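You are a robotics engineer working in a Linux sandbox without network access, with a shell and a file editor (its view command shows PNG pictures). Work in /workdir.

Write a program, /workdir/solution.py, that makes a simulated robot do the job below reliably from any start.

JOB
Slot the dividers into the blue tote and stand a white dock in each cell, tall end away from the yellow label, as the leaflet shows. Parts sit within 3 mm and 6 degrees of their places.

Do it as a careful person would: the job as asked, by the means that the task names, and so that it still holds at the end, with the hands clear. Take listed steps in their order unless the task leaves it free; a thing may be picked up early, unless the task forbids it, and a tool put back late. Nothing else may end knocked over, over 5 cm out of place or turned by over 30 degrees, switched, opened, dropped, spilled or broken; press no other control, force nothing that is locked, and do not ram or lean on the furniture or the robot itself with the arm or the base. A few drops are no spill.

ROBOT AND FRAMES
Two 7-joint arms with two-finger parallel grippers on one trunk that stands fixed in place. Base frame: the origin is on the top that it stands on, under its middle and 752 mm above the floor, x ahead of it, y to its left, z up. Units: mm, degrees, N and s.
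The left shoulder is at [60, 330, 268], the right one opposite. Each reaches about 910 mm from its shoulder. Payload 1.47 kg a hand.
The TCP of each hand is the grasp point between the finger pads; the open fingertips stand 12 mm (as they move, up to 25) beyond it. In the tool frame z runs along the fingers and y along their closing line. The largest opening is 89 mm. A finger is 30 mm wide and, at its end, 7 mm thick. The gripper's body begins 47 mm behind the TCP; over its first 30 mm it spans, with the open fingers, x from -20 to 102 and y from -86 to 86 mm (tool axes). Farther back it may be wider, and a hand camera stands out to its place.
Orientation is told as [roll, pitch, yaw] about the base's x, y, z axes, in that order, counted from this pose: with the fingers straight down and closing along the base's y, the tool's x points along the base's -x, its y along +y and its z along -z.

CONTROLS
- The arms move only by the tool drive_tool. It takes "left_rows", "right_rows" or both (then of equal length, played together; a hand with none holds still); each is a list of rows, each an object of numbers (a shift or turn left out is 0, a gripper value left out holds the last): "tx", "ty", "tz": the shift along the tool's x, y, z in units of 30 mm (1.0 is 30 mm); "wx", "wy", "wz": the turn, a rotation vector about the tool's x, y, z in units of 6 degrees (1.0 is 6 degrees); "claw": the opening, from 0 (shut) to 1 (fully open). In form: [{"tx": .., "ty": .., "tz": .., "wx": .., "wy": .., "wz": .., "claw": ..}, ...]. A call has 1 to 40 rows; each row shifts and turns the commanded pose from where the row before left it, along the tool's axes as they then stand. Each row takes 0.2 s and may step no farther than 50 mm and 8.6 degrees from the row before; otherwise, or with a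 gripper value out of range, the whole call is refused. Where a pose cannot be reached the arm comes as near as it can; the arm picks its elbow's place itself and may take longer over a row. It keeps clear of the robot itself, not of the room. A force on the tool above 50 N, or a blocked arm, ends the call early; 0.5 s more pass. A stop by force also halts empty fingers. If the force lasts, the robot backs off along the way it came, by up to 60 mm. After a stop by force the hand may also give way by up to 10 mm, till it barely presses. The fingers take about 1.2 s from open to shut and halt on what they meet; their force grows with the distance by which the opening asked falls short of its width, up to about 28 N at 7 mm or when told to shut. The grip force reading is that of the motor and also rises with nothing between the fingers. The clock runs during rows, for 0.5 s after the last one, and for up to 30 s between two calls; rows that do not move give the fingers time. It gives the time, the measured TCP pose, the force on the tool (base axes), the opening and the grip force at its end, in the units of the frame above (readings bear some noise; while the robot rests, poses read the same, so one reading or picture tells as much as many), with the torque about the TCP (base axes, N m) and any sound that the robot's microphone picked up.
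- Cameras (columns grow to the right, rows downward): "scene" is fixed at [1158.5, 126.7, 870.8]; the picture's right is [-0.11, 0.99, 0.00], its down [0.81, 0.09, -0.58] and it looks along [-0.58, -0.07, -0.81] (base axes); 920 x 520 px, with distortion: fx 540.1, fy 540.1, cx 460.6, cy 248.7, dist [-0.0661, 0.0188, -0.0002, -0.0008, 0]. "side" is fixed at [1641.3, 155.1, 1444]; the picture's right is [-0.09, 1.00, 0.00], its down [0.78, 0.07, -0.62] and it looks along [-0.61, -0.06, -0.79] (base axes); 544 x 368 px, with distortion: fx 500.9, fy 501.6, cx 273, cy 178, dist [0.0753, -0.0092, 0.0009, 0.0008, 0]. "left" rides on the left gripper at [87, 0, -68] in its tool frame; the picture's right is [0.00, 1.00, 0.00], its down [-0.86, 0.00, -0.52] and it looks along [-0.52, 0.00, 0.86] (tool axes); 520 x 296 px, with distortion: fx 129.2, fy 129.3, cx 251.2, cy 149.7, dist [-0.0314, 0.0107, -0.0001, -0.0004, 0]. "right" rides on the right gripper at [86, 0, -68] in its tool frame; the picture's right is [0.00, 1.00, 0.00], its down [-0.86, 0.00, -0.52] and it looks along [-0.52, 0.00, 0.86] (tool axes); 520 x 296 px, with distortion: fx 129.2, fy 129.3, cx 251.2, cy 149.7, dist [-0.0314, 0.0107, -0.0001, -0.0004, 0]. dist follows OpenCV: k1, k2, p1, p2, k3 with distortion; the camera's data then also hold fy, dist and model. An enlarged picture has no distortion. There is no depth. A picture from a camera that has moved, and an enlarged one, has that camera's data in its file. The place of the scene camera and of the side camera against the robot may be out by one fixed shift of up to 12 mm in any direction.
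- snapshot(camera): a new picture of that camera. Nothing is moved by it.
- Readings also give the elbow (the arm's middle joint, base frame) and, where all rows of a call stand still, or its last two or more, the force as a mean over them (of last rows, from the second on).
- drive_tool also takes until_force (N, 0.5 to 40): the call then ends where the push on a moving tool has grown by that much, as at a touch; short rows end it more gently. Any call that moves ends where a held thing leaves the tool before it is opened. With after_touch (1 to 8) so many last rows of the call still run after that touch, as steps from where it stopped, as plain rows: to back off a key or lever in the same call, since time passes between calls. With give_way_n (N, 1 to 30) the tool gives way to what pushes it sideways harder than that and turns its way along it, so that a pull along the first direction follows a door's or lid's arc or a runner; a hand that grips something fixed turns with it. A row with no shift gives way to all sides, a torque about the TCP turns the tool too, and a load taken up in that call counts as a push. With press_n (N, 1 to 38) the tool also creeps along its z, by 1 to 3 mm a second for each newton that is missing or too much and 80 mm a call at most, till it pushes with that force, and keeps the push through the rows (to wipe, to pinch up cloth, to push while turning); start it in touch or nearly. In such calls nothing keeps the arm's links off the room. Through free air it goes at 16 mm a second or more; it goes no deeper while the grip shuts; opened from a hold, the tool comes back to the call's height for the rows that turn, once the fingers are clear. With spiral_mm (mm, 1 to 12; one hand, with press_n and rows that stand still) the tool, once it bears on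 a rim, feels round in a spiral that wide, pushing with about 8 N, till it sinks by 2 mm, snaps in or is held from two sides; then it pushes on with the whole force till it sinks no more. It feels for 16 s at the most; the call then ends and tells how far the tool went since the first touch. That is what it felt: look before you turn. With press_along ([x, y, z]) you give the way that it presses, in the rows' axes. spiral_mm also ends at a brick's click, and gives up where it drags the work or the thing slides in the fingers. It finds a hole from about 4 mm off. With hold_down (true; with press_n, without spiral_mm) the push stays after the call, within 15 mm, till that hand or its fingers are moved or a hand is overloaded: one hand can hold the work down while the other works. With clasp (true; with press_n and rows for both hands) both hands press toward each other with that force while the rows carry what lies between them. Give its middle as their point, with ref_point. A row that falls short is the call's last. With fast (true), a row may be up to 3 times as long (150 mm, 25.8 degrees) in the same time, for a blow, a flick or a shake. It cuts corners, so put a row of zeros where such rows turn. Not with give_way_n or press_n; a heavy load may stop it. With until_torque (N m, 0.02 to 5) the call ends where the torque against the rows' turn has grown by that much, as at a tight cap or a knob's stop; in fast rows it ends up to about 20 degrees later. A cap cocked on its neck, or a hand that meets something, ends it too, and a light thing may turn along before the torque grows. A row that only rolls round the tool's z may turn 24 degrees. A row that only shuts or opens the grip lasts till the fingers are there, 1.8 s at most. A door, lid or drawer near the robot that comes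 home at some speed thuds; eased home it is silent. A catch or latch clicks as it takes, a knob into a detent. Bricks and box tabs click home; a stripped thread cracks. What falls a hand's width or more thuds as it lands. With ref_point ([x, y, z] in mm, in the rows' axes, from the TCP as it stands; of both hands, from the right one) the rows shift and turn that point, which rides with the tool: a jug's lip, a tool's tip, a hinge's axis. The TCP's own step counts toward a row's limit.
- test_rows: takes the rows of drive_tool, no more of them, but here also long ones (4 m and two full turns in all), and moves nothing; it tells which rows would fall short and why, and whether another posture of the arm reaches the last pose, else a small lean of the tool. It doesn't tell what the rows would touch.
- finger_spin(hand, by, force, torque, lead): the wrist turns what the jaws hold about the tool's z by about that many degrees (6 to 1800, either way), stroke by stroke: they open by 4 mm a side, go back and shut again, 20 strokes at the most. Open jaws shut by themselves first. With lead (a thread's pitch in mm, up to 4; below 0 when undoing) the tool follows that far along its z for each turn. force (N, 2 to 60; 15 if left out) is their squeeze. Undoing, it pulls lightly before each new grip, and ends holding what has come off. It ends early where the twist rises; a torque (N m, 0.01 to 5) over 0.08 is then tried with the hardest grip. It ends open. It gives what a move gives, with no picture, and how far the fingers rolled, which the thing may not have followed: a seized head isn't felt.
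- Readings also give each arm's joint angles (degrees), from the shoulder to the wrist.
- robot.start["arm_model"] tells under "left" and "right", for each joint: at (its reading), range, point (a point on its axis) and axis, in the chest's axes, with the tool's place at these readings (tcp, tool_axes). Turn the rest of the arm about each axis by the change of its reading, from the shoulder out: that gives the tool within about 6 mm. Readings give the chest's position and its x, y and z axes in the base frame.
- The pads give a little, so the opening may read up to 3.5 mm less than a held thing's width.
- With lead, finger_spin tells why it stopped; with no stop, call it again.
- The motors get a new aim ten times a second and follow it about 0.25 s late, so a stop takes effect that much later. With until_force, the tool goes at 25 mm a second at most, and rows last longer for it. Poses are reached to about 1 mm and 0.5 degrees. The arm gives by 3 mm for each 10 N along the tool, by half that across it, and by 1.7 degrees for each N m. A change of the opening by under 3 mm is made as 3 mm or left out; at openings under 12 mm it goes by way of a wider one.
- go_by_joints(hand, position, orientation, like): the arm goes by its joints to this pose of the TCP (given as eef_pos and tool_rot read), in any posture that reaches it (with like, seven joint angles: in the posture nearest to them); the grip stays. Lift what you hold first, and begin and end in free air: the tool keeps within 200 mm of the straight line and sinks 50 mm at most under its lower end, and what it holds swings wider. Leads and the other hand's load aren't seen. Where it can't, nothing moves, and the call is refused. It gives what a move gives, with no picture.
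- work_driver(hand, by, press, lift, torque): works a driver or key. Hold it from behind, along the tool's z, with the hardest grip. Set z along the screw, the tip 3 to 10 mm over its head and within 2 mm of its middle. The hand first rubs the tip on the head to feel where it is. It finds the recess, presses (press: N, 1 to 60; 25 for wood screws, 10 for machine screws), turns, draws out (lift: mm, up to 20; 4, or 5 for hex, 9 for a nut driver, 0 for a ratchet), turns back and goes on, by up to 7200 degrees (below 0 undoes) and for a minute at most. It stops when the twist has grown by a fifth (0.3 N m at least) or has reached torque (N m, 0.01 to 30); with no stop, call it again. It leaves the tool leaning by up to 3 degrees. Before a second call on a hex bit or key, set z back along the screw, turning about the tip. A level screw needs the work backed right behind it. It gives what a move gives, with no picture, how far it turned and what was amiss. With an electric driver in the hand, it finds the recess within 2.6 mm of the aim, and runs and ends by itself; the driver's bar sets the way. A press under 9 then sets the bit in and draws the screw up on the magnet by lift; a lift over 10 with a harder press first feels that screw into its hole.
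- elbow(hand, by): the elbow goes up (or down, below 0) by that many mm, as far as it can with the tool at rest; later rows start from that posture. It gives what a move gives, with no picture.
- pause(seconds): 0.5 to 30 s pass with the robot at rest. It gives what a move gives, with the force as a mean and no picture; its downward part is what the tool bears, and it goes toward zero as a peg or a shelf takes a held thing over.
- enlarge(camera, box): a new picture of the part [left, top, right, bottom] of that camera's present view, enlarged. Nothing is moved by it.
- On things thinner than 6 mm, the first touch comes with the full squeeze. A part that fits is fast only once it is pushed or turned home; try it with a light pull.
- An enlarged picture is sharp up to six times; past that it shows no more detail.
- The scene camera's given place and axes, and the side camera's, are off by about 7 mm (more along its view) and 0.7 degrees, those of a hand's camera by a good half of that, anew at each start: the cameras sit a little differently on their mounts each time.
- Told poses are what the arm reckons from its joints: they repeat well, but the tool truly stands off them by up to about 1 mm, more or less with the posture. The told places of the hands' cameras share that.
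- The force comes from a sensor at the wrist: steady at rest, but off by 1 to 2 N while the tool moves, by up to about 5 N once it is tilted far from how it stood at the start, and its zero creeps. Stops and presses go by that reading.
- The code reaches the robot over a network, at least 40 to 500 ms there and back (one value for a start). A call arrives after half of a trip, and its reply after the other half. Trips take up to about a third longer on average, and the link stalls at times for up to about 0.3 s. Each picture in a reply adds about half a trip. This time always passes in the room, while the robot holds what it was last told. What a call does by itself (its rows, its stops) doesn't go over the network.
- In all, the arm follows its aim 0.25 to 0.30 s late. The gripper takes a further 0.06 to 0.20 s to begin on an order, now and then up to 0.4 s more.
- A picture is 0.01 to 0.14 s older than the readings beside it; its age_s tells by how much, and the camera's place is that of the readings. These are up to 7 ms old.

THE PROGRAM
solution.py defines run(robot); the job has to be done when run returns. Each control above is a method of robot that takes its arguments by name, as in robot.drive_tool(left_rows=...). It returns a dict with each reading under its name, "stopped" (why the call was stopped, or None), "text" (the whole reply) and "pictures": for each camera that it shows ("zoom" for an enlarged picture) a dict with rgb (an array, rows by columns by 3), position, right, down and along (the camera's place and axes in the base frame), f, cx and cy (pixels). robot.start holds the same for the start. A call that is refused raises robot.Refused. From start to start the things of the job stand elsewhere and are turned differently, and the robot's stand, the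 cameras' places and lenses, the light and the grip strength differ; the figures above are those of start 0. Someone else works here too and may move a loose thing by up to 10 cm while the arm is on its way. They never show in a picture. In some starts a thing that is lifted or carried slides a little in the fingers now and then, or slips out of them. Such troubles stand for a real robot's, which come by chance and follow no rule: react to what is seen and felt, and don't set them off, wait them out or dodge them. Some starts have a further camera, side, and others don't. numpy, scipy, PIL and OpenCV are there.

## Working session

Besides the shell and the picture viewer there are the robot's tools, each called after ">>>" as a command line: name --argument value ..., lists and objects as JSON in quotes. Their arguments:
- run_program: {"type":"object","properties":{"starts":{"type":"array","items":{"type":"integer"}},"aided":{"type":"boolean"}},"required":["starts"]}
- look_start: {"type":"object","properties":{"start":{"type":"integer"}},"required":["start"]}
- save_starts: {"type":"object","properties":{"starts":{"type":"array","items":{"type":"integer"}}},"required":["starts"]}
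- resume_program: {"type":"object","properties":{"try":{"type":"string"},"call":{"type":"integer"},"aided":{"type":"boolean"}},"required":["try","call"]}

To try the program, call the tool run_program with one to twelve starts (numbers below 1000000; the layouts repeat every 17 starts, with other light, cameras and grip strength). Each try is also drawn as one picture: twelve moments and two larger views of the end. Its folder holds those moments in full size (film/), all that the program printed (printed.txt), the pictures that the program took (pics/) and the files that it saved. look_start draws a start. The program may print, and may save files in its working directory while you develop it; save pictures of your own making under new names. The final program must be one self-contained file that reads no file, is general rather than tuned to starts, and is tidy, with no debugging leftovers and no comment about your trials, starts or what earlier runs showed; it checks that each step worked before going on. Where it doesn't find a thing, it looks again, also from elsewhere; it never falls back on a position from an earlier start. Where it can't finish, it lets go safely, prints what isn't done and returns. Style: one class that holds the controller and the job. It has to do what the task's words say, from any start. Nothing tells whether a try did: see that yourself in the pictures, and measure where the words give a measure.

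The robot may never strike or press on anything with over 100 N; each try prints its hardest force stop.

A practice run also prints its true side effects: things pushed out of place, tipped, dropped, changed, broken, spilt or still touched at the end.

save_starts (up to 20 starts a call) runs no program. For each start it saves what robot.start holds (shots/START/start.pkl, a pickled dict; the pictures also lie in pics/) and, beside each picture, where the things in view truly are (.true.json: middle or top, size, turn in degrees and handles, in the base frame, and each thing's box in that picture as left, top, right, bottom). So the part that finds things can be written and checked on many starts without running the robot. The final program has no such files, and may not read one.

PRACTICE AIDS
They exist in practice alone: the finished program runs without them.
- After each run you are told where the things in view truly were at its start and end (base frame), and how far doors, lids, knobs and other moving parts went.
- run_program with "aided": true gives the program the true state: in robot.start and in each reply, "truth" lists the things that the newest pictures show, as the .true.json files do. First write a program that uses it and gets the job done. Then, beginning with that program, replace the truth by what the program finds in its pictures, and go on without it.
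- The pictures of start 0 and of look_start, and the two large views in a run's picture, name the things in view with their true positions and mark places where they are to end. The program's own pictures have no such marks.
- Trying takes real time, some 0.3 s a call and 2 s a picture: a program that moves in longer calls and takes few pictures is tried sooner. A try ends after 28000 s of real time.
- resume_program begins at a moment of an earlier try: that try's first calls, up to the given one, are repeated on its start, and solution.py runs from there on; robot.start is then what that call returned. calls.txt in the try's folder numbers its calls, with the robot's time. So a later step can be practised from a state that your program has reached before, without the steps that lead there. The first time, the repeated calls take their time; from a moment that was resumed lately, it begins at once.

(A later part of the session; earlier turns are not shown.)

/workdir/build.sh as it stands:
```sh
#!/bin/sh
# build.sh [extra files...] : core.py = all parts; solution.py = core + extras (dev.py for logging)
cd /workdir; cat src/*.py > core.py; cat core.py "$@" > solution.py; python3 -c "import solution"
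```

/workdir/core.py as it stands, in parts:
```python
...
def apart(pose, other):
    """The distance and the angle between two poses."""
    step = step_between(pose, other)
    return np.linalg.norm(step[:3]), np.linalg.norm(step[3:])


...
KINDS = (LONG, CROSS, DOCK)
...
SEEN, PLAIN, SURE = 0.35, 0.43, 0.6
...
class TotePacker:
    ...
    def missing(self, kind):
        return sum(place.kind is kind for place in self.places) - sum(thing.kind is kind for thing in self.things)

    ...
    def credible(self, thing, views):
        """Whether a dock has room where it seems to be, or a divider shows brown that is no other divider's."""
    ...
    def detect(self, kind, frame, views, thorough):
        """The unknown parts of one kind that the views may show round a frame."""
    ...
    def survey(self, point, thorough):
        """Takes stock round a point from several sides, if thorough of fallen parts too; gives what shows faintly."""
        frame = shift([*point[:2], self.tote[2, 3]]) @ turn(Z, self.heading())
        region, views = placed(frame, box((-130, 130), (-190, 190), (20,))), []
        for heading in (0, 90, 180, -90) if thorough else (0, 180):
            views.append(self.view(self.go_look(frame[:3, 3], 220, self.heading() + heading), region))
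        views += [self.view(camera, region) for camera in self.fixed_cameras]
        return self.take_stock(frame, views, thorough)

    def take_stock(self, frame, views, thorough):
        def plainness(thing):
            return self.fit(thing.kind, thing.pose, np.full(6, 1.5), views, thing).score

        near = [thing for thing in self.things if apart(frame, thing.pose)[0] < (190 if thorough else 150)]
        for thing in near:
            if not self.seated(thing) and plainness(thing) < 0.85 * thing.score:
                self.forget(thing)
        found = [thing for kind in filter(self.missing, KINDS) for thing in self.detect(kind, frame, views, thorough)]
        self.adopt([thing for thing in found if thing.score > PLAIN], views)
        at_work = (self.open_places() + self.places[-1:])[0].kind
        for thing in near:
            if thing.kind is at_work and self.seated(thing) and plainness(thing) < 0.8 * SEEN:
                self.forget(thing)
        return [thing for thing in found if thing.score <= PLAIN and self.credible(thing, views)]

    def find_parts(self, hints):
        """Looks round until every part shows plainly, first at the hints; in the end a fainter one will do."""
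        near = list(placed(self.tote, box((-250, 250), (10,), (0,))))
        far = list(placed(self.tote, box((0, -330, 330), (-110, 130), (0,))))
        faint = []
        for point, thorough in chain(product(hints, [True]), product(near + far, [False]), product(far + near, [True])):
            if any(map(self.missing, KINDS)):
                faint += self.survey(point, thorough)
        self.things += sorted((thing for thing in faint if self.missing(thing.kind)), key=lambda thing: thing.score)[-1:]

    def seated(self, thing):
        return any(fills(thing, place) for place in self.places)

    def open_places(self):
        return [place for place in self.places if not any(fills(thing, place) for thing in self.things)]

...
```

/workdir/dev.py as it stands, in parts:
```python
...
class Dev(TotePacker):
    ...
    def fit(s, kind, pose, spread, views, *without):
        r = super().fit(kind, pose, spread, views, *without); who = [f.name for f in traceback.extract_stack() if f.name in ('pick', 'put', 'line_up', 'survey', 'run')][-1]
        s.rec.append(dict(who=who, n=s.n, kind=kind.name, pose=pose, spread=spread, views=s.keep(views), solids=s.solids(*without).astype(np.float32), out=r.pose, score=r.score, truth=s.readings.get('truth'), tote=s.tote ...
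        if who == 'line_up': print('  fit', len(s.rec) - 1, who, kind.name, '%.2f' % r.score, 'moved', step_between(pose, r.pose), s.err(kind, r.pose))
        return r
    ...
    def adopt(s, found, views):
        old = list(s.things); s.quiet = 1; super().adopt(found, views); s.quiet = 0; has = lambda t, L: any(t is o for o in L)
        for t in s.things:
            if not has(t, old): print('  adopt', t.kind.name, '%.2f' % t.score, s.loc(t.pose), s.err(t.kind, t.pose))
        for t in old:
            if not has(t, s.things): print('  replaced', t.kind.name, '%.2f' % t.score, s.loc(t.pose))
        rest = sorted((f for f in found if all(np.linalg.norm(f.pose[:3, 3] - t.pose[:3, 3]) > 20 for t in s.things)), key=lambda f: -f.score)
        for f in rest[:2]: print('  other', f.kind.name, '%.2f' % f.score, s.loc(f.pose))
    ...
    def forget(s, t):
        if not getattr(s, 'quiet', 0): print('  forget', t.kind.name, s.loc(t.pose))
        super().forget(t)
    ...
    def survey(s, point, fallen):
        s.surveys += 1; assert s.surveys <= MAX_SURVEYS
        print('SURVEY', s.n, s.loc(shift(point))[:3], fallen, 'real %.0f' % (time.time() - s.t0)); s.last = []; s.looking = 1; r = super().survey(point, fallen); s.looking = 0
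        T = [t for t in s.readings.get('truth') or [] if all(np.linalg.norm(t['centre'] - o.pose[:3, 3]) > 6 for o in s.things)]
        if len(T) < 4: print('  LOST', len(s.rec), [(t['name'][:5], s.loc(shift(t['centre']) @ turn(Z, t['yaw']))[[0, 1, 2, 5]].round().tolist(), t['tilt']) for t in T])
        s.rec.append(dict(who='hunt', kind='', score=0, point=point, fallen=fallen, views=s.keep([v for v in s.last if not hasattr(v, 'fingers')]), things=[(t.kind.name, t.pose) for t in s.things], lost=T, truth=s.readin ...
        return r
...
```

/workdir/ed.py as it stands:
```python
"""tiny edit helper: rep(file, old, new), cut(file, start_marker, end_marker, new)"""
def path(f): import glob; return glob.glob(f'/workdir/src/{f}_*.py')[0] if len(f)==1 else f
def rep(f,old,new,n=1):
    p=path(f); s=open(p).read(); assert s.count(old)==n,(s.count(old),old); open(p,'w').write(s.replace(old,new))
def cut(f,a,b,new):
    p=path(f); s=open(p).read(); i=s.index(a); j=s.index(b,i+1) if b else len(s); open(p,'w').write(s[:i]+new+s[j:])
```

>>> run_program --starts '[228,229,230,231,232,233,234,235,236,237]' --aided true

```text
start 228: the program ran to its end; ended at 718 s after 416 calls; force stops 0; side effects: none; picture: runs/031_start228/film.png
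truly, at the start (base frame, mm): long divider middle [368.0, 115.0, 19.0], turned 50.0 degrees; long divider middle [339.0, 139.0, 19.0], turned 50.0 degrees; long divider middle [310.0, 164.0, 19.0], turned 50.0 degrees; cross divider middle [678.0, 481.0, 19.0], turned 50.0 degrees; cross divider middle [649.0, 506.0, 19.0], turned 50.0 degrees; white charging dock middle [561.0, 64.0, 26.0], turned -122.0 degrees; white charging dock middle [483.0, 9.0, 26.0], turned 49.0 degrees; white charging dock middle [436.0, -46.0, 26.0], turned 53.0 degrees; white charging dock middle [467.0, 126.0, 26.0], turned 54.0 degrees; white charging dock middle [417.0, 68.0, 26.0], turned 51.0 degrees; white charging dock middle [368.0, 10.0, 26.0], turned 47.0 degrees; white charging dock middle [750.0, 325.0, 26.0], turned 51.0 degrees; white charging dock middle [799.0, 383.0, 26.0], turned 53.0 degrees; white charging dock middle [849.0, 443.0, 26.0], turned 54.0 degrees; white charging dock middle [683.0, 383.0, 26.0], turned 53.0 degrees; white charging dock middle [732.0, 440.0, 26.0], turned 48.0 degrees
truly, at the end (base frame, mm): long divider middle [539.0, 217.0, 23.0], turned 140.0 degrees; long divider middle [572.0, 256.0, 23.0], turned -40.0 degrees; long divider middle [606.0, 296.0, 23.0], turned 140.0 degrees; cross divider middle [600.0, 233.0, 23.0], turned 50.0 degrees; cross divider middle [544.0, 280.0, 23.0], turned 50.0 degrees; white charging dock middle [561.0, 64.0, 26.0], turned -122.0 degrees; white charging dock middle [483.0, 9.0, 26.0], turned 49.0 degrees; white charging dock middle [436.0, -46.0, 26.0], turned 53.0 degrees; white charging dock middle [463.0, 124.0, 26.0], turned 60.0 degrees; white charging dock middle [467.0, 245.0, 30.0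], turned 51.0 degrees; white charging dock middle [447.0, 183.0, 21.0], turned -135.0 degrees; white charging dock middle [750.0, 325.0, 26.0], turned 51.0 degrees; white charging dock middle [799.0, 383.0, 26.0], turned 53.0 degrees; white charging dock middle [849.0, 443.0, 26.0], turned 54.0 degrees; white charging dock middle [683.0, 383.0, 26.0], turned 53.0 degrees; white charging dock middle [732.0, 440.0, 26.0], turned 48.0 degrees

start 229: the program ran to its end; ended at 3536 s after 2594 calls; force stops 1, the hardest at 50 N; side effects: none; picture: runs/031_start229/film.png
truly, at the start (base frame, mm): long divider middle [402.0, 35.0, 16.0], turned 48.0 degrees; long divider middle [373.0, 60.0, 16.0], turned 48.0 degrees; long divider middle [345.0, 85.0, 16.0], turned 48.0 degrees; cross divider middle [723.0, 391.0, 16.0], turned 48.0 degrees; cross divider middle [694.0, 417.0, 16.0], turned 48.0 degrees; white charging dock middle [582.0, 3.0, 23.0], turned -136.0 degrees; white charging dock middle [513.0, -75.0, 23.0], turned 48.0 degrees; white charging dock middle [465.0, -128.0, 23.0], turned 51.0 degrees; white charging dock middle [483.0, 57.0, 23.0], turned -26.0 degrees; white charging dock middle [450.0, -14.0, 23.0], turned 49.0 degrees; white charging dock middle [399.0, -70.0, 23.0], turned 45.0 degrees; white charging dock middle [790.0, 233.0, 23.0], turned 49.0 degrees; white charging dock middle [854.0, 265.0, 23.0], turned -122.0 degrees; white charging dock middle [916.0, 330.0, 23.0], turned -2.0 degrees; white charging dock middle [725.0, 292.0, 23.0], turned 51.0 degrees; white charging dock middle [775.0, 348.0, 23.0], turned 46.0 degrees
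truly, at the end (base frame, mm): long divider middle [575.0, 131.0, 20.0], turned 138.0 degrees; long divider middle [609.0, 169.0, 20.0], turned 138.0 degrees; long divider middle [644.0, 208.0, 20.0], turned 138.0 degrees; cross divider middle [637.0, 145.0, 20.0], turned 48.0 degrees; cross divider middle [582.0, 194.0, 20.0], turned 48.0 degrees; white charging dock middle [592.0, 150.0, 27.0], turned 48.0 degrees; white charging dock middle [558.0, 113.0, 27.0], turned 48.0 degrees; white charging dock middle [537.0, 200.0, 27.0], turned 48.0 degrees; white charging dock middle [607.0, 277.0, 27.0], turned 48.0 degrees; white charging dock middle [570.0, 239.0, 27.0], turned 48.0 degrees; white charging dock middle [503.0, 162.0, 27.0], turned 48.0 degrees; white charging dock middle [612.0, 63.0, 27.0], turned 48.0 degrees; white charging dock middle [682.0, 139.0, 27.0], turned 48.0 degrees; white charging dock middle [759.0, 263.0, 19.0], turned 138.0 degrees; white charging dock middle [627.0, 189.0, 27.0], turned 49.0 degrees; white charging dock middle [661.0, 227.0, 27.0], turned 49.0 degrees

start 230: the program ran to its end; ended at 1431 s after 773 calls; force stops 0; side effects: none; picture: runs/031_start230/film.png
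truly, at the start (base frame, mm): long divider middle [464.0, -200.0, 18.0], turned 89.0 degrees; long divider middle [426.0, -199.0, 18.0], turned 89.0 degrees; long divider middle [388.0, -198.0, 18.0], turned 89.0 degrees; cross divider middle [473.0, 280.0, 18.0], turned 89.0 degrees; cross divider middle [435.0, 281.0, 18.0], turned 89.0 degrees; white charging dock middle [621.0, -129.0, 25.0], turned 93.0 degrees; white charging dock middle [620.0, -209.0, 25.0], turned 89.0 degrees; white charging dock middle [620.0, -330.0, 23.0], turned -44.0 degrees; white charging dock middle [533.0, -128.0, 25.0], turned 93.0 degrees; white charging dock middle [532.0, -205.0, 25.0], turned 90.0 degrees; white charging dock middle [530.0, -281.0, 25.0], turned 86.0 degrees; white charging dock middle [668.0, 210.0, 24.0], turned 97.0 degrees; white charging dock middle [651.0, 287.0, 25.0], turned -63.0 degrees; white charging dock middle [660.0, 375.0, 25.0], turned -139.0 degrees; white charging dock middle [539.0, 207.0, 25.0], turned 92.0 degrees; white charging dock middle [552.0, 286.0, 25.0], turned 169.0 degrees
truly, at the end (base frame, mm): long divider middle [531.0, -13.0, 22.0], turned 179.0 degrees; long divider middle [532.0, 39.0, 22.0], turned -1.0 degrees; long divider middle [533.0, 90.0, 22.0], turned 179.0 degrees; cross divider middle [569.0, 38.0, 22.0], turned 89.0 degrees; cross divider middle [495.0, 40.0, 22.0], turned 89.0 degrees; white charging dock middle [604.0, -39.0, 29.0], turned 89.0 degrees; white charging dock middle [530.0, 62.0, 29.0], turned 89.0 degrees; white charging dock middle [532.0, 13.0, 29.0], turned 89.0 degrees; white charging dock middle [530.0, -38.0, 29.0], turned 89.0 degrees; white charging dock middle [606.0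, 116.0, 29.0], turned 89.0 degrees; white charging dock middle [459.0, 118.0, 29.0], turned 90.0 degrees; white charging dock middle [606.0, 63.0, 29.0], turned 89.0 degrees; white charging dock middle [536.0, 116.0, 29.0], turned 90.0 degrees; white charging dock middle [605.0, 13.0, 29.0], turned 89.0 degrees; white charging dock middle [459.0, 65.0, 29.0], turned 89.0 degrees; white charging dock middle [458.0, 14.0, 29.0], turned 89.0 degrees

start 231: the program ran to its end; ended at 1338 s after 1016 calls; force stops 0; side effects: none; picture: runs/031_start231/film.png
truly, at the start (base frame, mm): long divider middle [270.0, 98.0, 24.0], turned 41.0 degrees; long divider middle [245.0, 127.0, 24.0], turned 41.0 degrees; long divider middle [220.0, 156.0, 24.0], turned 41.0 degrees; cross divider middle [633.0, 413.0, 24.0], turned 41.0 degrees; cross divider middle [608.0, 442.0, 24.0], turned 41.0 degrees; white charging dock middle [428.0, 28.0, 31.0], turned 45.0 degrees; white charging dock middle [367.0, -24.0, 31.0], turned 41.0 degrees; white charging dock middle [313.0, -71.0, 31.0], turned 44.0 degrees; white charging dock middle [370.0, 95.0, 31.0], turned 45.0 degrees; white charging dock middle [312.0, 45.0, 31.0], turned 42.0 degrees; white charging dock middle [254.0, -5.0, 31.0], turned 38.0 degrees; white charging dock middle [663.0, 238.0, 31.0], turned 28.0 degrees; white charging dock middle [737.0, 298.0, 31.0], turned 44.0 degrees; white charging dock middle [803.0, 336.0, 31.0], turned -124.0 degrees; white charging dock middle [623.0, 315.0, 31.0], turned 44.0 degrees; white charging dock middle [679.0, 364.0, 31.0], turned 39.0 degrees
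truly, at the end (base frame, mm): long divider middle [454.0, 173.0, 28.0], turned 131.0 degrees; long divider middle [494.0, 207.0, 28.0], turned 131.0 degrees; long divider middle [533.0, 241.0, 28.0], turned 131.0 degrees; cross divider middle [517.0, 179.0, 28.0], turned 41.0 degrees; cross divider middle [470.0, 234.0, 28.0], turned 41.0 degrees; white charging dock middle [432.0, 29.0, 31.0], turned 41.0 degrees; white charging dock middle [367.0, -26.0, 31.0], turned 43.0 degrees; white charging dock middle [282.0, -104.0, 26.0], turned -44.0 degrees; white charging dock middle [370.0, 95.0, 31.0], turned 45.0 degrees; white charging dock middle [310.0, 44.0, 31.0], turned 40.0 degrees; white charging dock middle [254.0, -5.0, 31.0], turned 38.0 degrees; white charging dock middle [663.0, 238.0, 31.0], turned 28.0 degrees; white charging dock middle [737.0, 298.0, 31.0], turned 44.0 degrees; white charging dock middle [803.0, 336.0, 31.0], turned -124.0 degrees; white charging dock middle [623.0, 315.0, 31.0], turned 44.0 degrees; white charging dock middle [679.0, 364.0, 31.0], turned 39.0 degrees

start 232: the program ran to its end; ended at 279 s after 158 calls; force stops 0; side effects: none; picture: runs/031_start232/film.png
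truly, at the start (base frame, mm): long divider middle [381.0, 60.0, 16.0], turned 47.0 degrees; long divider middle [353.0, 86.0, 16.0], turned 47.0 degrees; long divider middle [325.0, 112.0, 16.0], turned 47.0 degrees; cross divider middle [708.0, 411.0, 16.0], turned 47.0 degrees; cross divider middle [681.0, 437.0, 16.0], turned 47.0 degrees; white charging dock middle [544.0, 7.0, 23.0], turned 51.0 degrees; white charging dock middle [495.0, -69.0, 23.0], turned 52.0 degrees; white charging dock middle [428.0, -157.0, 21.0], turned -40.0 degrees; white charging dock middle [480.0, 67.0, 23.0], turned 51.0 degrees; white charging dock middle [428.0, 11.0, 23.0], turned 48.0 degrees; white charging dock middle [368.0, -31.0, 23.0], turned -112.0 degrees; white charging dock middle [810.0, 233.0, 22.0], turned 59.0 degrees; white charging dock middle [825.0, 307.0, 23.0], turned 50.0 degrees; white charging dock middle [878.0, 364.0, 23.0], turned 51.0 degrees; white charging dock middle [709.0, 312.0, 23.0], turned 50.0 degrees; white charging dock middle [760.0, 367.0, 23.0], turned 45.0 degrees
truly, at the end (base frame, mm): long divider middle [381.0, 60.0, 16.0], turned 47.0 degrees; long divider middle [465.0, 103.0, 48.0], turned 77.0 degrees; long divider middle [627.0, 230.0, 20.0], turned 137.0 degrees; cross divider middle [708.0, 411.0, 16.0], turned 47.0 degrees; cross divider middle [681.0, 437.0, 16.0], turned 47.0 degrees; white charging dock middle [544.0, 7.0, 23.0], turned 51.0 degrees; white charging dock middle [495.0, -69.0, 23.0], turned 52.0 degrees; white charging dock middle [428.0, -157.0, 21.0], turned -40.0 degrees; white charging dock middle [480.0, 67.0, 23.0], turned 51.0 degrees; white charging dock middle [428.0, 11.0, 23.0],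 turned 48.0 degrees; white charging dock middle [368.0, -31.0, 23.0], turned -112.0 degrees; white charging dock middle [810.0, 233.0, 22.0], turned 59.0 degrees; white charging dock middle [825.0, 307.0, 23.0], turned 50.0 degrees; white charging dock middle [878.0, 364.0, 23.0], turned 51.0 degrees; white charging dock middle [709.0, 312.0, 23.0], turned 50.0 degrees; white charging dock middle [760.0, 367.0, 23.0], turned 45.0 degrees

start 233: the program ran to its end; ended at 1038 s after 629 calls; force stops 0; side effects: none; picture: runs/031_start233/film.png
truly, at the start (base frame, mm): long divider middle [341.0, 96.0, 22.0], turned 45.0 degrees; long divider middle [315.0, 123.0, 22.0], turned 45.0 degrees; long divider middle [288.0, 150.0, 22.0], turned 45.0 degrees; cross divider middle [684.0, 433.0, 22.0], turned 45.0 degrees; cross divider middle [657.0, 460.0, 22.0], turned 45.0 degrees; white charging dock middle [452.0, 90.0, 29.0], turned -3.0 degrees; white charging dock middle [446.0, -20.0, 29.0], turned 44.0 degrees; white charging dock middle [390.0, -104.0, 29.0], turned -154.0 degrees; white charging dock middle [227.0, 159.0, 20.0], turned 135.0 degrees; white charging dock middle [386.0, 45.0, 29.0], turned 46.0 degrees; white charging dock middle [343.0, -27.0, 29.0], turned -46.0 degrees; white charging dock middle [743.0, 240.0, 29.0], turned 44.0 degrees; white charging dock middle [795.0, 324.0, 29.0], turned 48.0 degrees; white charging dock middle [851.0, 378.0, 29.0], turned 49.0 degrees; white charging dock middle [680.0, 334.0, 29.0], turned 48.0 degrees; white charging dock middle [734.0, 386.0, 29.0], turned 42.0 degrees
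truly, at the end (base frame, mm): long divider middle [521.0, 183.0, 26.0], turned 134.0 degrees; long divider middle [558.0, 219.0, 26.0], turned 134.0 degrees; long divider middle [595.0, 255.0, 26.0], turned 134.0 degrees; cross divider middle [584.0, 193.0, 26.0], turned 44.0 degrees; cross divider middle [532.0, 245.0, 26.0], turned 45.0 degrees; white charging dock middle [502.0, 166.0, 33.0], turned 43.0 degrees; white charging dock middle [539.0, 201.0, 33.0], turned 45.0 degrees; white charging dock middle [487.0, 254.0, 33.0], turned 46.0 degrees; white charging dock middle [451.0, 218.0, 33.0], turned 45.0 degrees; white charging dock middle [561.0, 326.0, 33.0], turned 46.0 degrees; white charging dock middle [524.0, 288.0, 33.0], turned 45.0 degrees; white charging dock middle [554.0, 113.0, 33.0], turned 45.0 degrees; white charging dock middle [590.0, 149.0, 33.0], turned 44.0 degrees; white charging dock middle [663.0, 221.0, 33.0], turned 46.0 degrees; white charging dock middle [576.0, 237.0, 33.0], turned 45.0 degrees; white charging dock middle [612.0, 274.0, 33.0], turned 47.0 degrees

start 234: the program ran to its end; ended at 311 s after 185 calls; force stops 0; side effects: none; picture: runs/031_start234/film.png
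truly, at the start (base frame, mm): long divider middle [319.0, 116.0, 23.0], turned 43.0 degrees; long divider middle [293.0, 144.0, 23.0], turned 43.0 degrees; long divider middle [268.0, 172.0, 23.0], turned 43.0 degrees; cross divider middle [673.0, 440.0, 23.0], turned 43.0 degrees; cross divider middle [647.0, 468.0, 23.0], turned 43.0 degrees; white charging dock middle [494.0, 64.0, 30.0], turned 31.0 degrees; white charging dock middle [419.0, -4.0, 30.0], turned 42.0 degrees; white charging dock middle [347.0, -89.0, 30.0], turned -100.0 degrees; white charging dock middle [418.0, 115.0, 30.0], turned 46.0 degrees; white charging dock middle [362.0, 63.0, 30.0], turned 44.0 degrees; white charging dock middle [281.0, 5.0, 30.0], turned -7.0 degrees; white charging dock middle [724.0, 276.0, 30.0], turned 43.0 degrees; white charging dock middle [781.0, 328.0, 30.0], turned 46.0 degrees; white charging dock middle [805.0, 447.0, 30.0], turned 99.0 degrees; white charging dock middle [649.0, 337.0, 30.0], turned -162.0 degrees; white charging dock middle [721.0, 392.0, 30.0], turned 40.0 degrees
truly, at the end (base frame, mm): long divider middle [404.0, 127.0, 54.0], turned 69.0 degrees; long divider middle [538.0, 231.0, 27.0], turned 133.0 degrees; long divider middle [577.0, 266.0, 27.0], turned 133.0 degrees; cross divider middle [673.0, 440.0, 23.0], turned 43.0 degrees; cross divider middle [647.0, 468.0, 23.0], turned 43.0 degrees; white charging dock middle [494.0, 64.0, 30.0], turned 31.0 degrees; white charging dock middle [419.0, -4.0, 30.0], turned 42.0 degrees; white charging dock middle [347.0, -89.0, 30.0], turned -100.0 degrees; white charging dock middle [418.0, 115.0, 30.0], turned 46.0 degrees; white charging dock middle [362.0, 63.0, 30.0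], turned 44.0 degrees; white charging dock middle [281.0, 5.0, 30.0], turned -7.0 degrees; white charging dock middle [724.0, 276.0, 30.0], turned 43.0 degrees; white charging dock middle [781.0, 328.0, 30.0], turned 46.0 degrees; white charging dock middle [805.0, 447.0, 30.0], turned 99.0 degrees; white charging dock middle [649.0, 337.0, 30.0], turned -162.0 degrees; white charging dock middle [721.0, 392.0, 30.0], turned 40.0 degrees

start 235: the program ran to its end; ended at 644 s after 377 calls; force stops 0; side effects: none; picture: runs/031_start235/film.png
truly, at the start (base frame, mm): long divider middle [343.0, 140.0, 20.0], turned 50.0 degrees; long divider middle [314.0, 165.0, 20.0], turned 50.0 degrees; long divider middle [285.0, 189.0, 20.0], turned 50.0 degrees; cross divider middle [654.0, 506.0, 20.0], turned 50.0 degrees; cross divider middle [625.0, 531.0, 20.0], turned 50.0 degrees; white charging dock middle [535.0, 66.0, 27.0], turned 107.0 degrees; white charging dock middle [336.0, 26.0, 27.0], turned 83.0 degrees; white charging dock middle [401.0, -64.0, 26.0], turned 167.0 degrees; white charging dock middle [423.0, 169.0, 27.0], turned 138.0 degrees; white charging dock middle [393.0, 93.0, 27.0], turned 51.0 degrees; white charging dock middle [233.0, 196.0, 18.0], turned -38.0 degrees; white charging dock middle [785.0, 305.0, 23.0], turned 24.0 degrees; white charging dock middle [775.0, 408.0, 27.0], turned 53.0 degrees; white charging dock middle [826.0, 467.0, 27.0], turned 54.0 degrees; white charging dock middle [659.0, 407.0, 27.0], turned 53.0 degrees; white charging dock middle [708.0, 464.0, 27.0], turned 48.0 degrees
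truly, at the end (base frame, mm): long divider middle [514.0, 242.0, 24.0], turned 140.0 degrees; long divider middle [547.0, 281.0, 24.0], turned 140.0 degrees; long divider middle [581.0, 320.0, 24.0], turned -40.0 degrees; cross divider middle [654.0, 417.0, 50.0], turned 51.0 degrees; cross divider middle [520.0, 305.0, 24.0], turned 50.0 degrees; white charging dock middle [535.0, 66.0, 27.0], turned 107.0 degrees; white charging dock middle [336.0, 26.0, 27.0], turned 83.0 degrees; white charging dock middle [401.0, -64.0, 26.0], turned 167.0 degrees; white charging dock middle [423.0, 169.0, 27.0], turned 138.0 degrees; white charging dock middle [393.0, 93.0, 27.0], turned 51.0 degrees; white charging dock middle [233.0, 196.0, 18.0], turned -38.0 degrees; white charging dock middle [785.0, 304.0, 23.0], turned 24.0 degrees; white charging dock middle [775.0, 408.0, 27.0], turned 53.0 degrees; white charging dock middle [826.0, 467.0, 27.0], turned 54.0 degrees; white charging dock middle [659.0, 407.0, 27.0], turned 53.0 degrees; white charging dock middle [708.0, 464.0, 27.0], turned 48.0 degrees

start 236: the program ran to its end; ended at 1384 s after 806 calls; force stops 0; side effects: none; picture: runs/031_start236/film.png
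truly, at the start (base frame, mm): long divider middle [347.0, 96.0, 23.0], turned 43.0 degrees; long divider middle [321.0, 124.0, 23.0], turned 43.0 degrees; long divider middle [295.0, 152.0, 23.0], turned 43.0 degrees; cross divider middle [700.0, 420.0, 23.0], turned 43.0 degrees; cross divider middle [675.0, 448.0, 23.0], turned 43.0 degrees; white charging dock middle [522.0, -3.0, 29.0], turned 58.0 degrees; white charging dock middle [447.0, -23.0, 30.0], turned 42.0 degrees; white charging dock middle [390.0, -103.0, 29.0], turned -40.0 degrees; white charging dock middle [197.0, 124.0, 21.0], turned -55.0 degrees; white charging dock middle [418.0, 84.0, 30.0], turned -138.0 degrees; white charging dock middle [318.0, -10.0, 30.0], turned -26.0 degrees; white charging dock middle [752.0, 256.0, 30.0], turned 43.0 degrees; white charging dock middle [808.0, 308.0, 30.0], turned 46.0 degrees; white charging dock middle [823.0, 430.0, 30.0], turned 51.0 degrees; white charging dock middle [693.0, 322.0, 30.0], turned 46.0 degrees; white charging dock middle [749.0, 372.0, 30.0], turned 40.0 degrees
truly, at the end (base frame, mm): long divider middle [529.0, 177.0, 27.0], turned 133.0 degrees; long divider middle [567.0, 211.0, 27.0], turned 133.0 degrees; long divider middle [605.0, 246.0, 27.0], turned -47.0 degrees; cross divider middle [592.0, 184.0, 27.0], turned 43.0 degrees; cross divider middle [542.0, 238.0, 27.0], turned 43.0 degrees; white charging dock middle [550.0, 192.0, 34.0], turned 42.0 degrees; white charging dock middle [510.0, 160.0, 34.0], turned 43.0 degrees; white charging dock middle [498.0, 248.0, 34.0], turned 42.0 degrees; white charging dock middle [461.0, 212.0, 34.0], turned 43.0 degrees; white charging dock middle [572.0, 318.0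, 34.0], turned 42.0 degrees; white charging dock middle [534.0, 283.0, 34.0], turned 45.0 degrees; white charging dock middle [598.0, 140.0, 34.0], turned 42.0 degrees; white charging dock middle [636.0, 176.0, 34.0], turned 45.0 degrees; white charging dock middle [674.0, 210.0, 34.0], turned 42.0 degrees; white charging dock middle [586.0, 229.0, 34.0], turned 44.0 degrees; white charging dock middle [560.0, 105.0, 34.0], turned 43.0 degrees

start 237: the program ran to its end; ended at 371 s after 194 calls; force stops 0; side effects: none; picture: runs/031_start237/film.png
truly, at the start (base frame, mm): long divider middle [477.0, -132.0, 25.0], turned 94.0 degrees; long divider middle [439.0, -134.0, 25.0], turned 94.0 degrees; long divider middle [401.0, -137.0, 25.0], turned 94.0 degrees; cross divider middle [444.0, 347.0, 25.0], turned 94.0 degrees; cross divider middle [406.0, 344.0, 25.0], turned 94.0 degrees; white charging dock middle [627.0, -48.0, 32.0], turned 98.0 degrees; white charging dock middle [633.0, -128.0, 32.0], turned 94.0 degrees; white charging dock middle [674.0, -232.0, 32.0], turned -43.0 degrees; white charging dock middle [540.0, -55.0, 32.0], turned 98.0 degrees; white charging dock middle [545.0, -131.0, 32.0], turned 95.0 degrees; white charging dock middle [550.0, -207.0, 32.0], turned 91.0 degrees; white charging dock middle [626.0, 289.0, 32.0], turned -74.0 degrees; white charging dock middle [667.0, 380.0, 28.0], turned 96.0 degrees; white charging dock middle [594.0, 470.0, 32.0], turned 52.0 degrees; white charging dock middle [496.0, 281.0, 32.0], turned -87.0 degrees; white charging dock middle [557.0, 363.0, 32.0], turned -4.0 degrees
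truly, at the end (base frame, mm): long divider middle [536.0, 7.0, 50.0], turned 142.0 degrees; long divider middle [524.0, 113.0, 29.0], turned -176.0 degrees; long divider middle [521.0, 165.0, 29.0], turned -176.0 degrees; cross divider middle [444.0, 347.0, 25.0], turned 94.0 degrees; cross divider middle [406.0, 344.0, 25.0], turned 94.0 degrees; white charging dock middle [627.0, -48.0, 32.0], turned 98.0 degrees; white charging dock middle [633.0, -128.0, 32.0], turned 94.0 degrees; white charging dock middle [674.0, -232.0, 32.0], turned -43.0 degrees; white charging dock middle [540.0, -55.0, 32.0], turned 98.0 degrees; white charging dock middle [545.0, -131.0, 32.0], turned 95.0 degrees; white charging dock middle [550.0, -207.0, 32.0], turned 91.0 degrees; white charging dock middle [626.0, 289.0, 32.0], turned -74.0 degrees; white charging dock middle [667.0, 380.0, 28.0], turned 96.0 degrees; white charging dock middle [594.0, 470.0, 32.0], turned 52.0 degrees; white charging dock middle [496.0, 281.0, 32.0], turned -87.0 degrees; white charging dock middle [557.0, 363.0, 32.0], turned -4.0 degrees
```

```bash
cd /workdir; python3 dg.py 031 | cut -c1-260; for n in 228 232 234 235 237; do echo == $n; tail -9 runs/031_start$n/log.txt | cut -c1-170; done
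```

```text
== 228 L7 AssertionError calls 416 t 717.7 real 1408 cpu 307 rss 227
  75 DROP !long:slipped_out. S <194 > P91:34/0 P118:2/46 OK
  158 DROP !long:slipped_out. S <252 > P174:2/47 OK
  236 DROP !cross:slipped_out. S <312 > P252:2/2 OK
  288 !dock:slipped_out. S <351 > P303:35/0 OK
  339 DROP !dock:slipped_out. S <404 -173 -0 24 10 0 -138 50 19 175 99> s s s s s s s
== 229 L8 Not in place: dock. calls 2594 t 3535.4 real 3945 cpu 696 rss 228
  191 DROP !dock:slipped_out. S <148 > P208:35/0 !dock:could_not_be_ S <177 > P233:35/0 FORCE239 !dock:could_not_be_ S <206 > P258:35/15 OK
  294 DROP !dock:slipped_out. S <247 -143 -99 24 -179 0 -170 26 24 -72 0> P310:37/35 P342:35/0 OK
  408 DROP !dock:slipped_out. S <305 -143 -99 24 -179 0> P424:61/31 P451:35/0 OK
  594 !dock:slipped_out. S <368 > P610:35/15 OK
  663 DROP !dock:slipped_out. S <412 > P681:61/36 P708:61/21 !dock:slipped_out. S <450 > P732:61/21 P759:61/21 P791:61/6 P823:61/6 P855:61/6 P882:61/21 P914:61/21 P941:61/9 P973:61/39 P1005:35/0 OK
  1062 DROP !dock:slipped_out. S <548 > P1080:61/21 P1112:61/6 P1144:61/6 P1176:61/21 P1203:61/21 P1230:61/36 !dock:is_not_where_ S <615 > P1249:61/36 P1277:61/6 P1305:61/6 P1337:61/21 P1364:61/21 P1391:61/36 P1419:61/36 P1451:61/6 P1478:61/6 P1510:61/21 P1537
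== 230 L9 The tote is packed. calls 773 t 1431.1 real 2150 cpu 435 rss 226
  84 DROP !long:slipped_out. S <188 > P103:34/0 !long:could_not_be_ S <232 > P128:34/0 P160:2/46 OK
  287 !dock:could_not_be_ S <291 > P303:35/1 OK
  345 DROP !dock:slipped_out. S <333 > P362:35/0 OK
  528 DROP !dock:slipped_out. S <405 > P545:35/46 !dock:could_not_be_ S <445 > P568:35/42 OK
== 231 L10 AssertionError calls 1016 t 1337.6 real 2071 cpu 419 rss 226
  133 DROP !cross:slipped_out. S <208 > P149:2/12 OK
  218 DROP !dock:slipped_out. S <262 > P234:37/5 P261:37/5 P293:37/5 P325:37/10 P357:37/10 P389:37/20 P421:37/20 P453:37/25 !dock:stands_anothe P456:37/26 !dock:stands_anothe P459:37/35 P492:37/35 P524:37/40 P553:37/5 P586:37/5 P618:37/55 P651:37/10 P685:37/10
== 232 L11 AssertionError calls 158 t 279.0 real 814 cpu 165 rss 225
  79 DROP !long:slipped_out. S <191 -167 -4 23 4 0 -244 -4 23 1 0> s s s s s s s
== 233 L12 The tote is packed. calls 629 t 1037.5 real 1610 cpu 312 rss 226
  53 DROP !long:slipped_out. S <149 -239 65 18 1 5> s P78:27/14 !long:could_not_be_ S <228 > P102:2/14 OK
  203 DROP !cross:slipped_out. S <335 > P219:2/15 OK
  311 DROP !dock:slipped_out. S <390 > P327:35/44 OK
== 234 L13 AssertionError calls 185 t 310.7 real 850 cpu 162 rss 224
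  107 DROP !long:slipped_out. S <188 -168 -3 23 4 0 -244 -4 23 2 0> s s s s s s s
== 235 L14 AssertionError calls 377 t 643.6 real 1353 cpu 342 rss 226
  52 DROP !long:slipped_out. S <195 > P69:34/0 P97:2/46 OK
  137 DROP !long:slipped_out. S <254 > P153:34/17 P180:2/44 OK
  247 DROP !cross:slipped_out. S <315 > P263:2/7 OK
  300 DROP !cross:slipped_out. S <409 168 -5 23 3 0 243 -7 23 -2 0> s s s s s s s
== 236 L15 The tote is packed. calls 806 t 1382.6 real 2019 cpu 368 rss 227
  52 DROP !long:slipped_out. S <186 > P69:34/0 !long:slipped_out. S <230 > P93:34/0 P121:2/46 OK
  161 DROP !long:slipped_out. S <293 -239 66 17 0 4> s P186:2/51 OK
  253 DROP !cross:slipped_out. S <373 > P269:2/1 OK
  478 DROP !dock:slipped_out. S <453 > P494:35/54 OK
  612 !dock:slipped_out. S <506 > P627:35/30 OK
  747 DROP !dock:slipped_out. S <555 > P763:35/0 OK
== 237 L16 AssertionError calls 194 t 369.6 real 894 cpu 164 rss 227
  112 DROP !long:slipped_out. S <191 -167 -91 23 4 0> s s s s s s s
== 228
    ~~~~~~~~~~~~~~~^^^^^^^
  File "solution.py", line 1055, in find_parts
    faint += self.survey(point, thorough)
             ~~~~~~~~~~~^^^^^^^^^^^^^^^^^
  File "solution.py", line 1412, in survey
    s.surveys += 1; assert s.surveys <= MAX_SURVEYS
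                           ^^^^^^^^^^^^^^^^^^^^^^^^
AssertionError
END calls 416 t 717.7 real 1408 cpu 307 rss 227
== 232
    ~~~~~~~~~~~~~~~^^^^^^^
  File "solution.py", line 1055, in find_parts
    faint += self.survey(point, thorough)
             ~~~~~~~~~~~^^^^^^^^^^^^^^^^^
  File "solution.py", line 1412, in survey
    s.surveys += 1; assert s.surveys <= MAX_SURVEYS
                           ^^^^^^^^^^^^^^^^^^^^^^^^
AssertionError
END calls 158 t 279.0 real 814 cpu 165 rss 225
== 234
    ~~~~~~~~~~~~~~~^^^^^^^
  File "solution.py", line 1055, in find_parts
    faint += self.survey(point, thorough)
             ~~~~~~~~~~~^^^^^^^^^^^^^^^^^
  File "solution.py", line 1412, in survey
    s.surveys += 1; assert s.surveys <= MAX_SURVEYS
                           ^^^^^^^^^^^^^^^^^^^^^^^^
AssertionError
END calls 185 t 310.7 real 850 cpu 162 rss 224
== 235
    ~~~~~~~~~~~~~~~^^^^^^^
  File "solution.py", line 1055, in find_parts
    faint += self.survey(point, thorough)
             ~~~~~~~~~~~^^^^^^^^^^^^^^^^^
  File "solution.py", line 1412, in survey
    s.surveys += 1; assert s.surveys <= MAX_SURVEYS
                           ^^^^^^^^^^^^^^^^^^^^^^^^
AssertionError
END calls 377 t 643.6 real 1353 cpu 342 rss 226
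== 237
    ~~~~~~~~~~~~~~~^^^^^^^
  File "solution.py", line 1055, in find_parts
    faint += self.survey(point, thorough)
             ~~~~~~~~~~~^^^^^^^^^^^^^^^^^
  File "solution.py", line 1412, in survey
    s.surveys += 1; assert s.surveys <= MAX_SURVEYS
                           ^^^^^^^^^^^^^^^^^^^^^^^^
AssertionError
END calls 194 t 369.6 real 894 cpu 164 rss 227
```

```bash
cd /workdir && python3 - <<'E'
from ed import *
cut('f','    def take_stock(','    def find_parts(','''    def take_stock(self, kind, frame, views, thorough):
        """Brings what is known of one kind round a frame up to date, and gives what shows only faintly."""
        def plainness(thing):
            return self.fit(kind, thing.pose, np.full(6, 1.5), views, thing).score

        near = [thing for thing in self.things
                if thing.kind is kind and apart(frame, thing.pose)[0] < (190 if thorough else 150)]
        found = []
        for thing, now in [(thing, plainness(thing)) for thing in near if not self.seated(thing)]:
            if now < 0.85 * thing.score:
                # It is pushed aside or half hidden, so it stays only if nothing plainer takes its place.
                self.forget(thing)
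                thing.score = min(now + 0.15, PLAIN + 0.05)
                found.append(thing)
        found += self.detect(kind, frame, views, thorough) if self.missing(kind) else []
        self.adopt([thing for thing in found if thing.score > PLAIN], views)
        if kind is (self.open_places() + self.places[-1:])[0].kind:
            for thing in filter(self.seated, near):
                if plainness(thing) < 0.8 * SEEN:
                    self.forget(thing)
        return [thing for thing in found if SEEN < thing.score <= PLAIN and self.credible(thing, views)]

''')
rep('f','return self.take_stock(frame, views, thorough)','return [thing for kind in KINDS for thing in self.take_stock(kind, frame, views, thorough)]')
rep('dev.py',"s.last = []; s.looking = 1;","s.last = []; s.looking = 1; before = [(t.kind.name, t.pose, t.score) for t in s.things];")
rep('dev.py',"fallen=fallen, views","fallen=fallen, before=before, views")
E
./build.sh dev.py; grep -n "SURVEY 341" -A12 runs/031_start228/log.txt | cut -c1-200;  grep -n "DROP 218" -A32 runs/031_start231/log.txt | cut -c1-180
```

```text
135:SURVEY 341 [-46.5  63.6 131.8] True real 1192
136-  LOST 404 [('white', [-173.0, -0.0, 24.0, 10.0], 0), ('white', [-138.0, 50.0, 19.0, 175.0], 99)]
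137-SURVEY 355 [-250.   10.    0.] False real 1311
138-  LOST 436 [('white', [-173.0, -0.0, 24.0, 10.0], 0), ('white', [-138.0, 50.0, 19.0, 175.0], 99)]
139-SURVEY 364 [250.  10.   0.] False real 1338
140-  LOST 465 [('white', [-173.0, -0.0, 24.0, 10.0], 0), ('white', [-138.0, 50.0, 19.0, 175.0], 99)]
141-SURVEY 373 [   0. -110.    0.] False real 1349
142-  LOST 496 [('white', [-173.0, -0.0, 24.0, 10.0], 0), ('white', [-138.0, 50.0, 19.0, 175.0], 99)]
143-SURVEY 381 [  0. 130.   0.] False real 1360
144-  LOST 528 [('white', [-173.0, -0.0, 24.0, 10.0], 0), ('white', [-138.0, 50.0, 19.0, 175.0], 99)]
145-SURVEY 389 [-330. -110.    0.] False real 1371
146-  LOST 559 [('white', [-173.0, -0.0, 24.0, 10.0], 0), ('white', [-138.0, 50.0, 19.0, 175.0], 99)]
147-SURVEY 398 [-330.  130.    0.] False real 1382
88:  DROP 218
89-  forget dock [-318.5  -95.1   23.5    0.    -0.     3.4]
90-Setback: a dock slipped out.
91-SURVEY 220 [-127.1   21.8  136.1] True real 863
92-  adopt dock 0.60 [-206.1  -57.1   30.8   91.8  -28.6  -26.3] ERR [0.4 0.7 0.6] yaw 2.7 tilt 95/97
93-  LOST 262 []
94-PICK 234 dock left cost 9.1 4.9 0.0 [-206.1  -57.1   30.8   91.8  -28.6  -26.3] -> [-320.   -95.    30.8  -66.9] lean 5 w 37 t 343.9 real 980 cpu 221 rss 226
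95-  fit 263 pick dock 0.58 alt 0.39 moved [ 1.4  0.  -0.2  0.  -2.4  0.1] ERR [1.7 0.  0.6] yaw 0.3 tilt 95/97
96-  opening 44.0
97-    anchor left tote [0. 0. 0. 0. 0. 0.] 0.00 [80]
98-  fit 265 line_up dock 0.40 moved [-0.1  0.3 -0.  -1.  -0.2  0. ] ERR [ 1.2 -0.1  0.2] yaw 1.3 tilt 94/97
99-    anchor left tote [-0.  0.  0. -0. -0.  0.] 0.00 [84]
100-  fit 266 line_up dock 0.40 moved [-0.  -0.1  0.2 -0.3 -0.1 -0.1] ERR [0.4 0.1 0.3] yaw 1.2 tilt 95/98
101-  lower True [ 0.5 -1.7 -0.5] opening 44.0 [-0.8  1.4  5.6]
102-    anchor left tote [ 0. -0.  0.  0. -0.  0.] 0.00 [88]
103-  fit 267 put dock 0.63 alt 0.51 moved [ 0.5 -0.1 -0.9 -0.  -1.6  0. ] ERR [0.7 1.2 0.6] yaw -0.2 tilt 95/97
104-  UNSEATED [-319.1  -95.5   30.9   72.2  -74.1  -68.1]
105-PICK 261 dock left cost 1.1 0.0 0.0 [-319.1  -95.5   30.9   72.2  -74.1  -68.1] -> [-320.   -95.    30.8  -66.9] lean 5 w 37 t 403.4 real 1026 cpu 224 rss 226
106-  fit 269 pick dock 0.37 alt 0.18 moved [ 1.3  0.2  3.   0.  -0.9  0.2] ERR [-2.4 -0.   0.6] yaw -1.1 tilt 95/97
107-  opening 43.5
108-    anchor left tote [0. 0. 0. 0. 0. 0.] 0.31 [93]
109-  fit 271 line_up dock 0.23 moved [-0.8 -1.2 -2.7 -0.3 -0.1  0.2] ERR [ 1.3  1.  -0.4] yaw 0.3 tilt 95/97
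110-  fit 272 line_up dock 0.18 moved [-1.7  0.2 -3.7  1.1  0.   0.3] ERR [1.7 1.9 1.1] yaw 0.3 tilt 96/97
111-    anchor left tote [-0.  0. -0.  0.  0.  0.] 0.35 [100]
112-  fit 273 line_up dock 0.25 moved [-0.9 -3.  -2.9  2.3  0.   0.1] ERR [ 1.3  1.2 -2. ] yaw 0.3 tilt 97/97
113-  lower True [ 0.8 -0.4 -0.1] opening 43.5 [-0.8  0.8  5.7]
114-    anchor left tote [ 0.   0.5 -0.  -0.  -0.  -0. ] 0.36 [104]
115-  fit 274 put dock 0.49 alt 0.40 moved [-1.5 -0.2 -1.2  0.  -0.5  0. ] ERR [-1.8  1.6  0.5] yaw -1.1 tilt 95/97
116-  UNSEATED [-318.8  -93.5   30.7   72.7  -73.3  -67.2]
117-PICK 293 dock left cost 1.1 0.0 0.0 [-318.8  -93.5   30.7   72.7  -73.3  -67.2] -> [-320.   -95.    30.8  -66.9] lean 5 w 37 t 440.6 real 1062 cpu 228 rss 226
118-  fit 276 pick dock 0.59 alt 0.46 moved [ 1.2 -0.2 -3.5 -0.   0.7  0. ] ERR [1.7 0.4 0.6] yaw -0.4 tilt 95/97
119-  opening 44.0
120-    anchor left tote [ 0.  0. -0.  0.  0.  0.] 0.00 [109]
```

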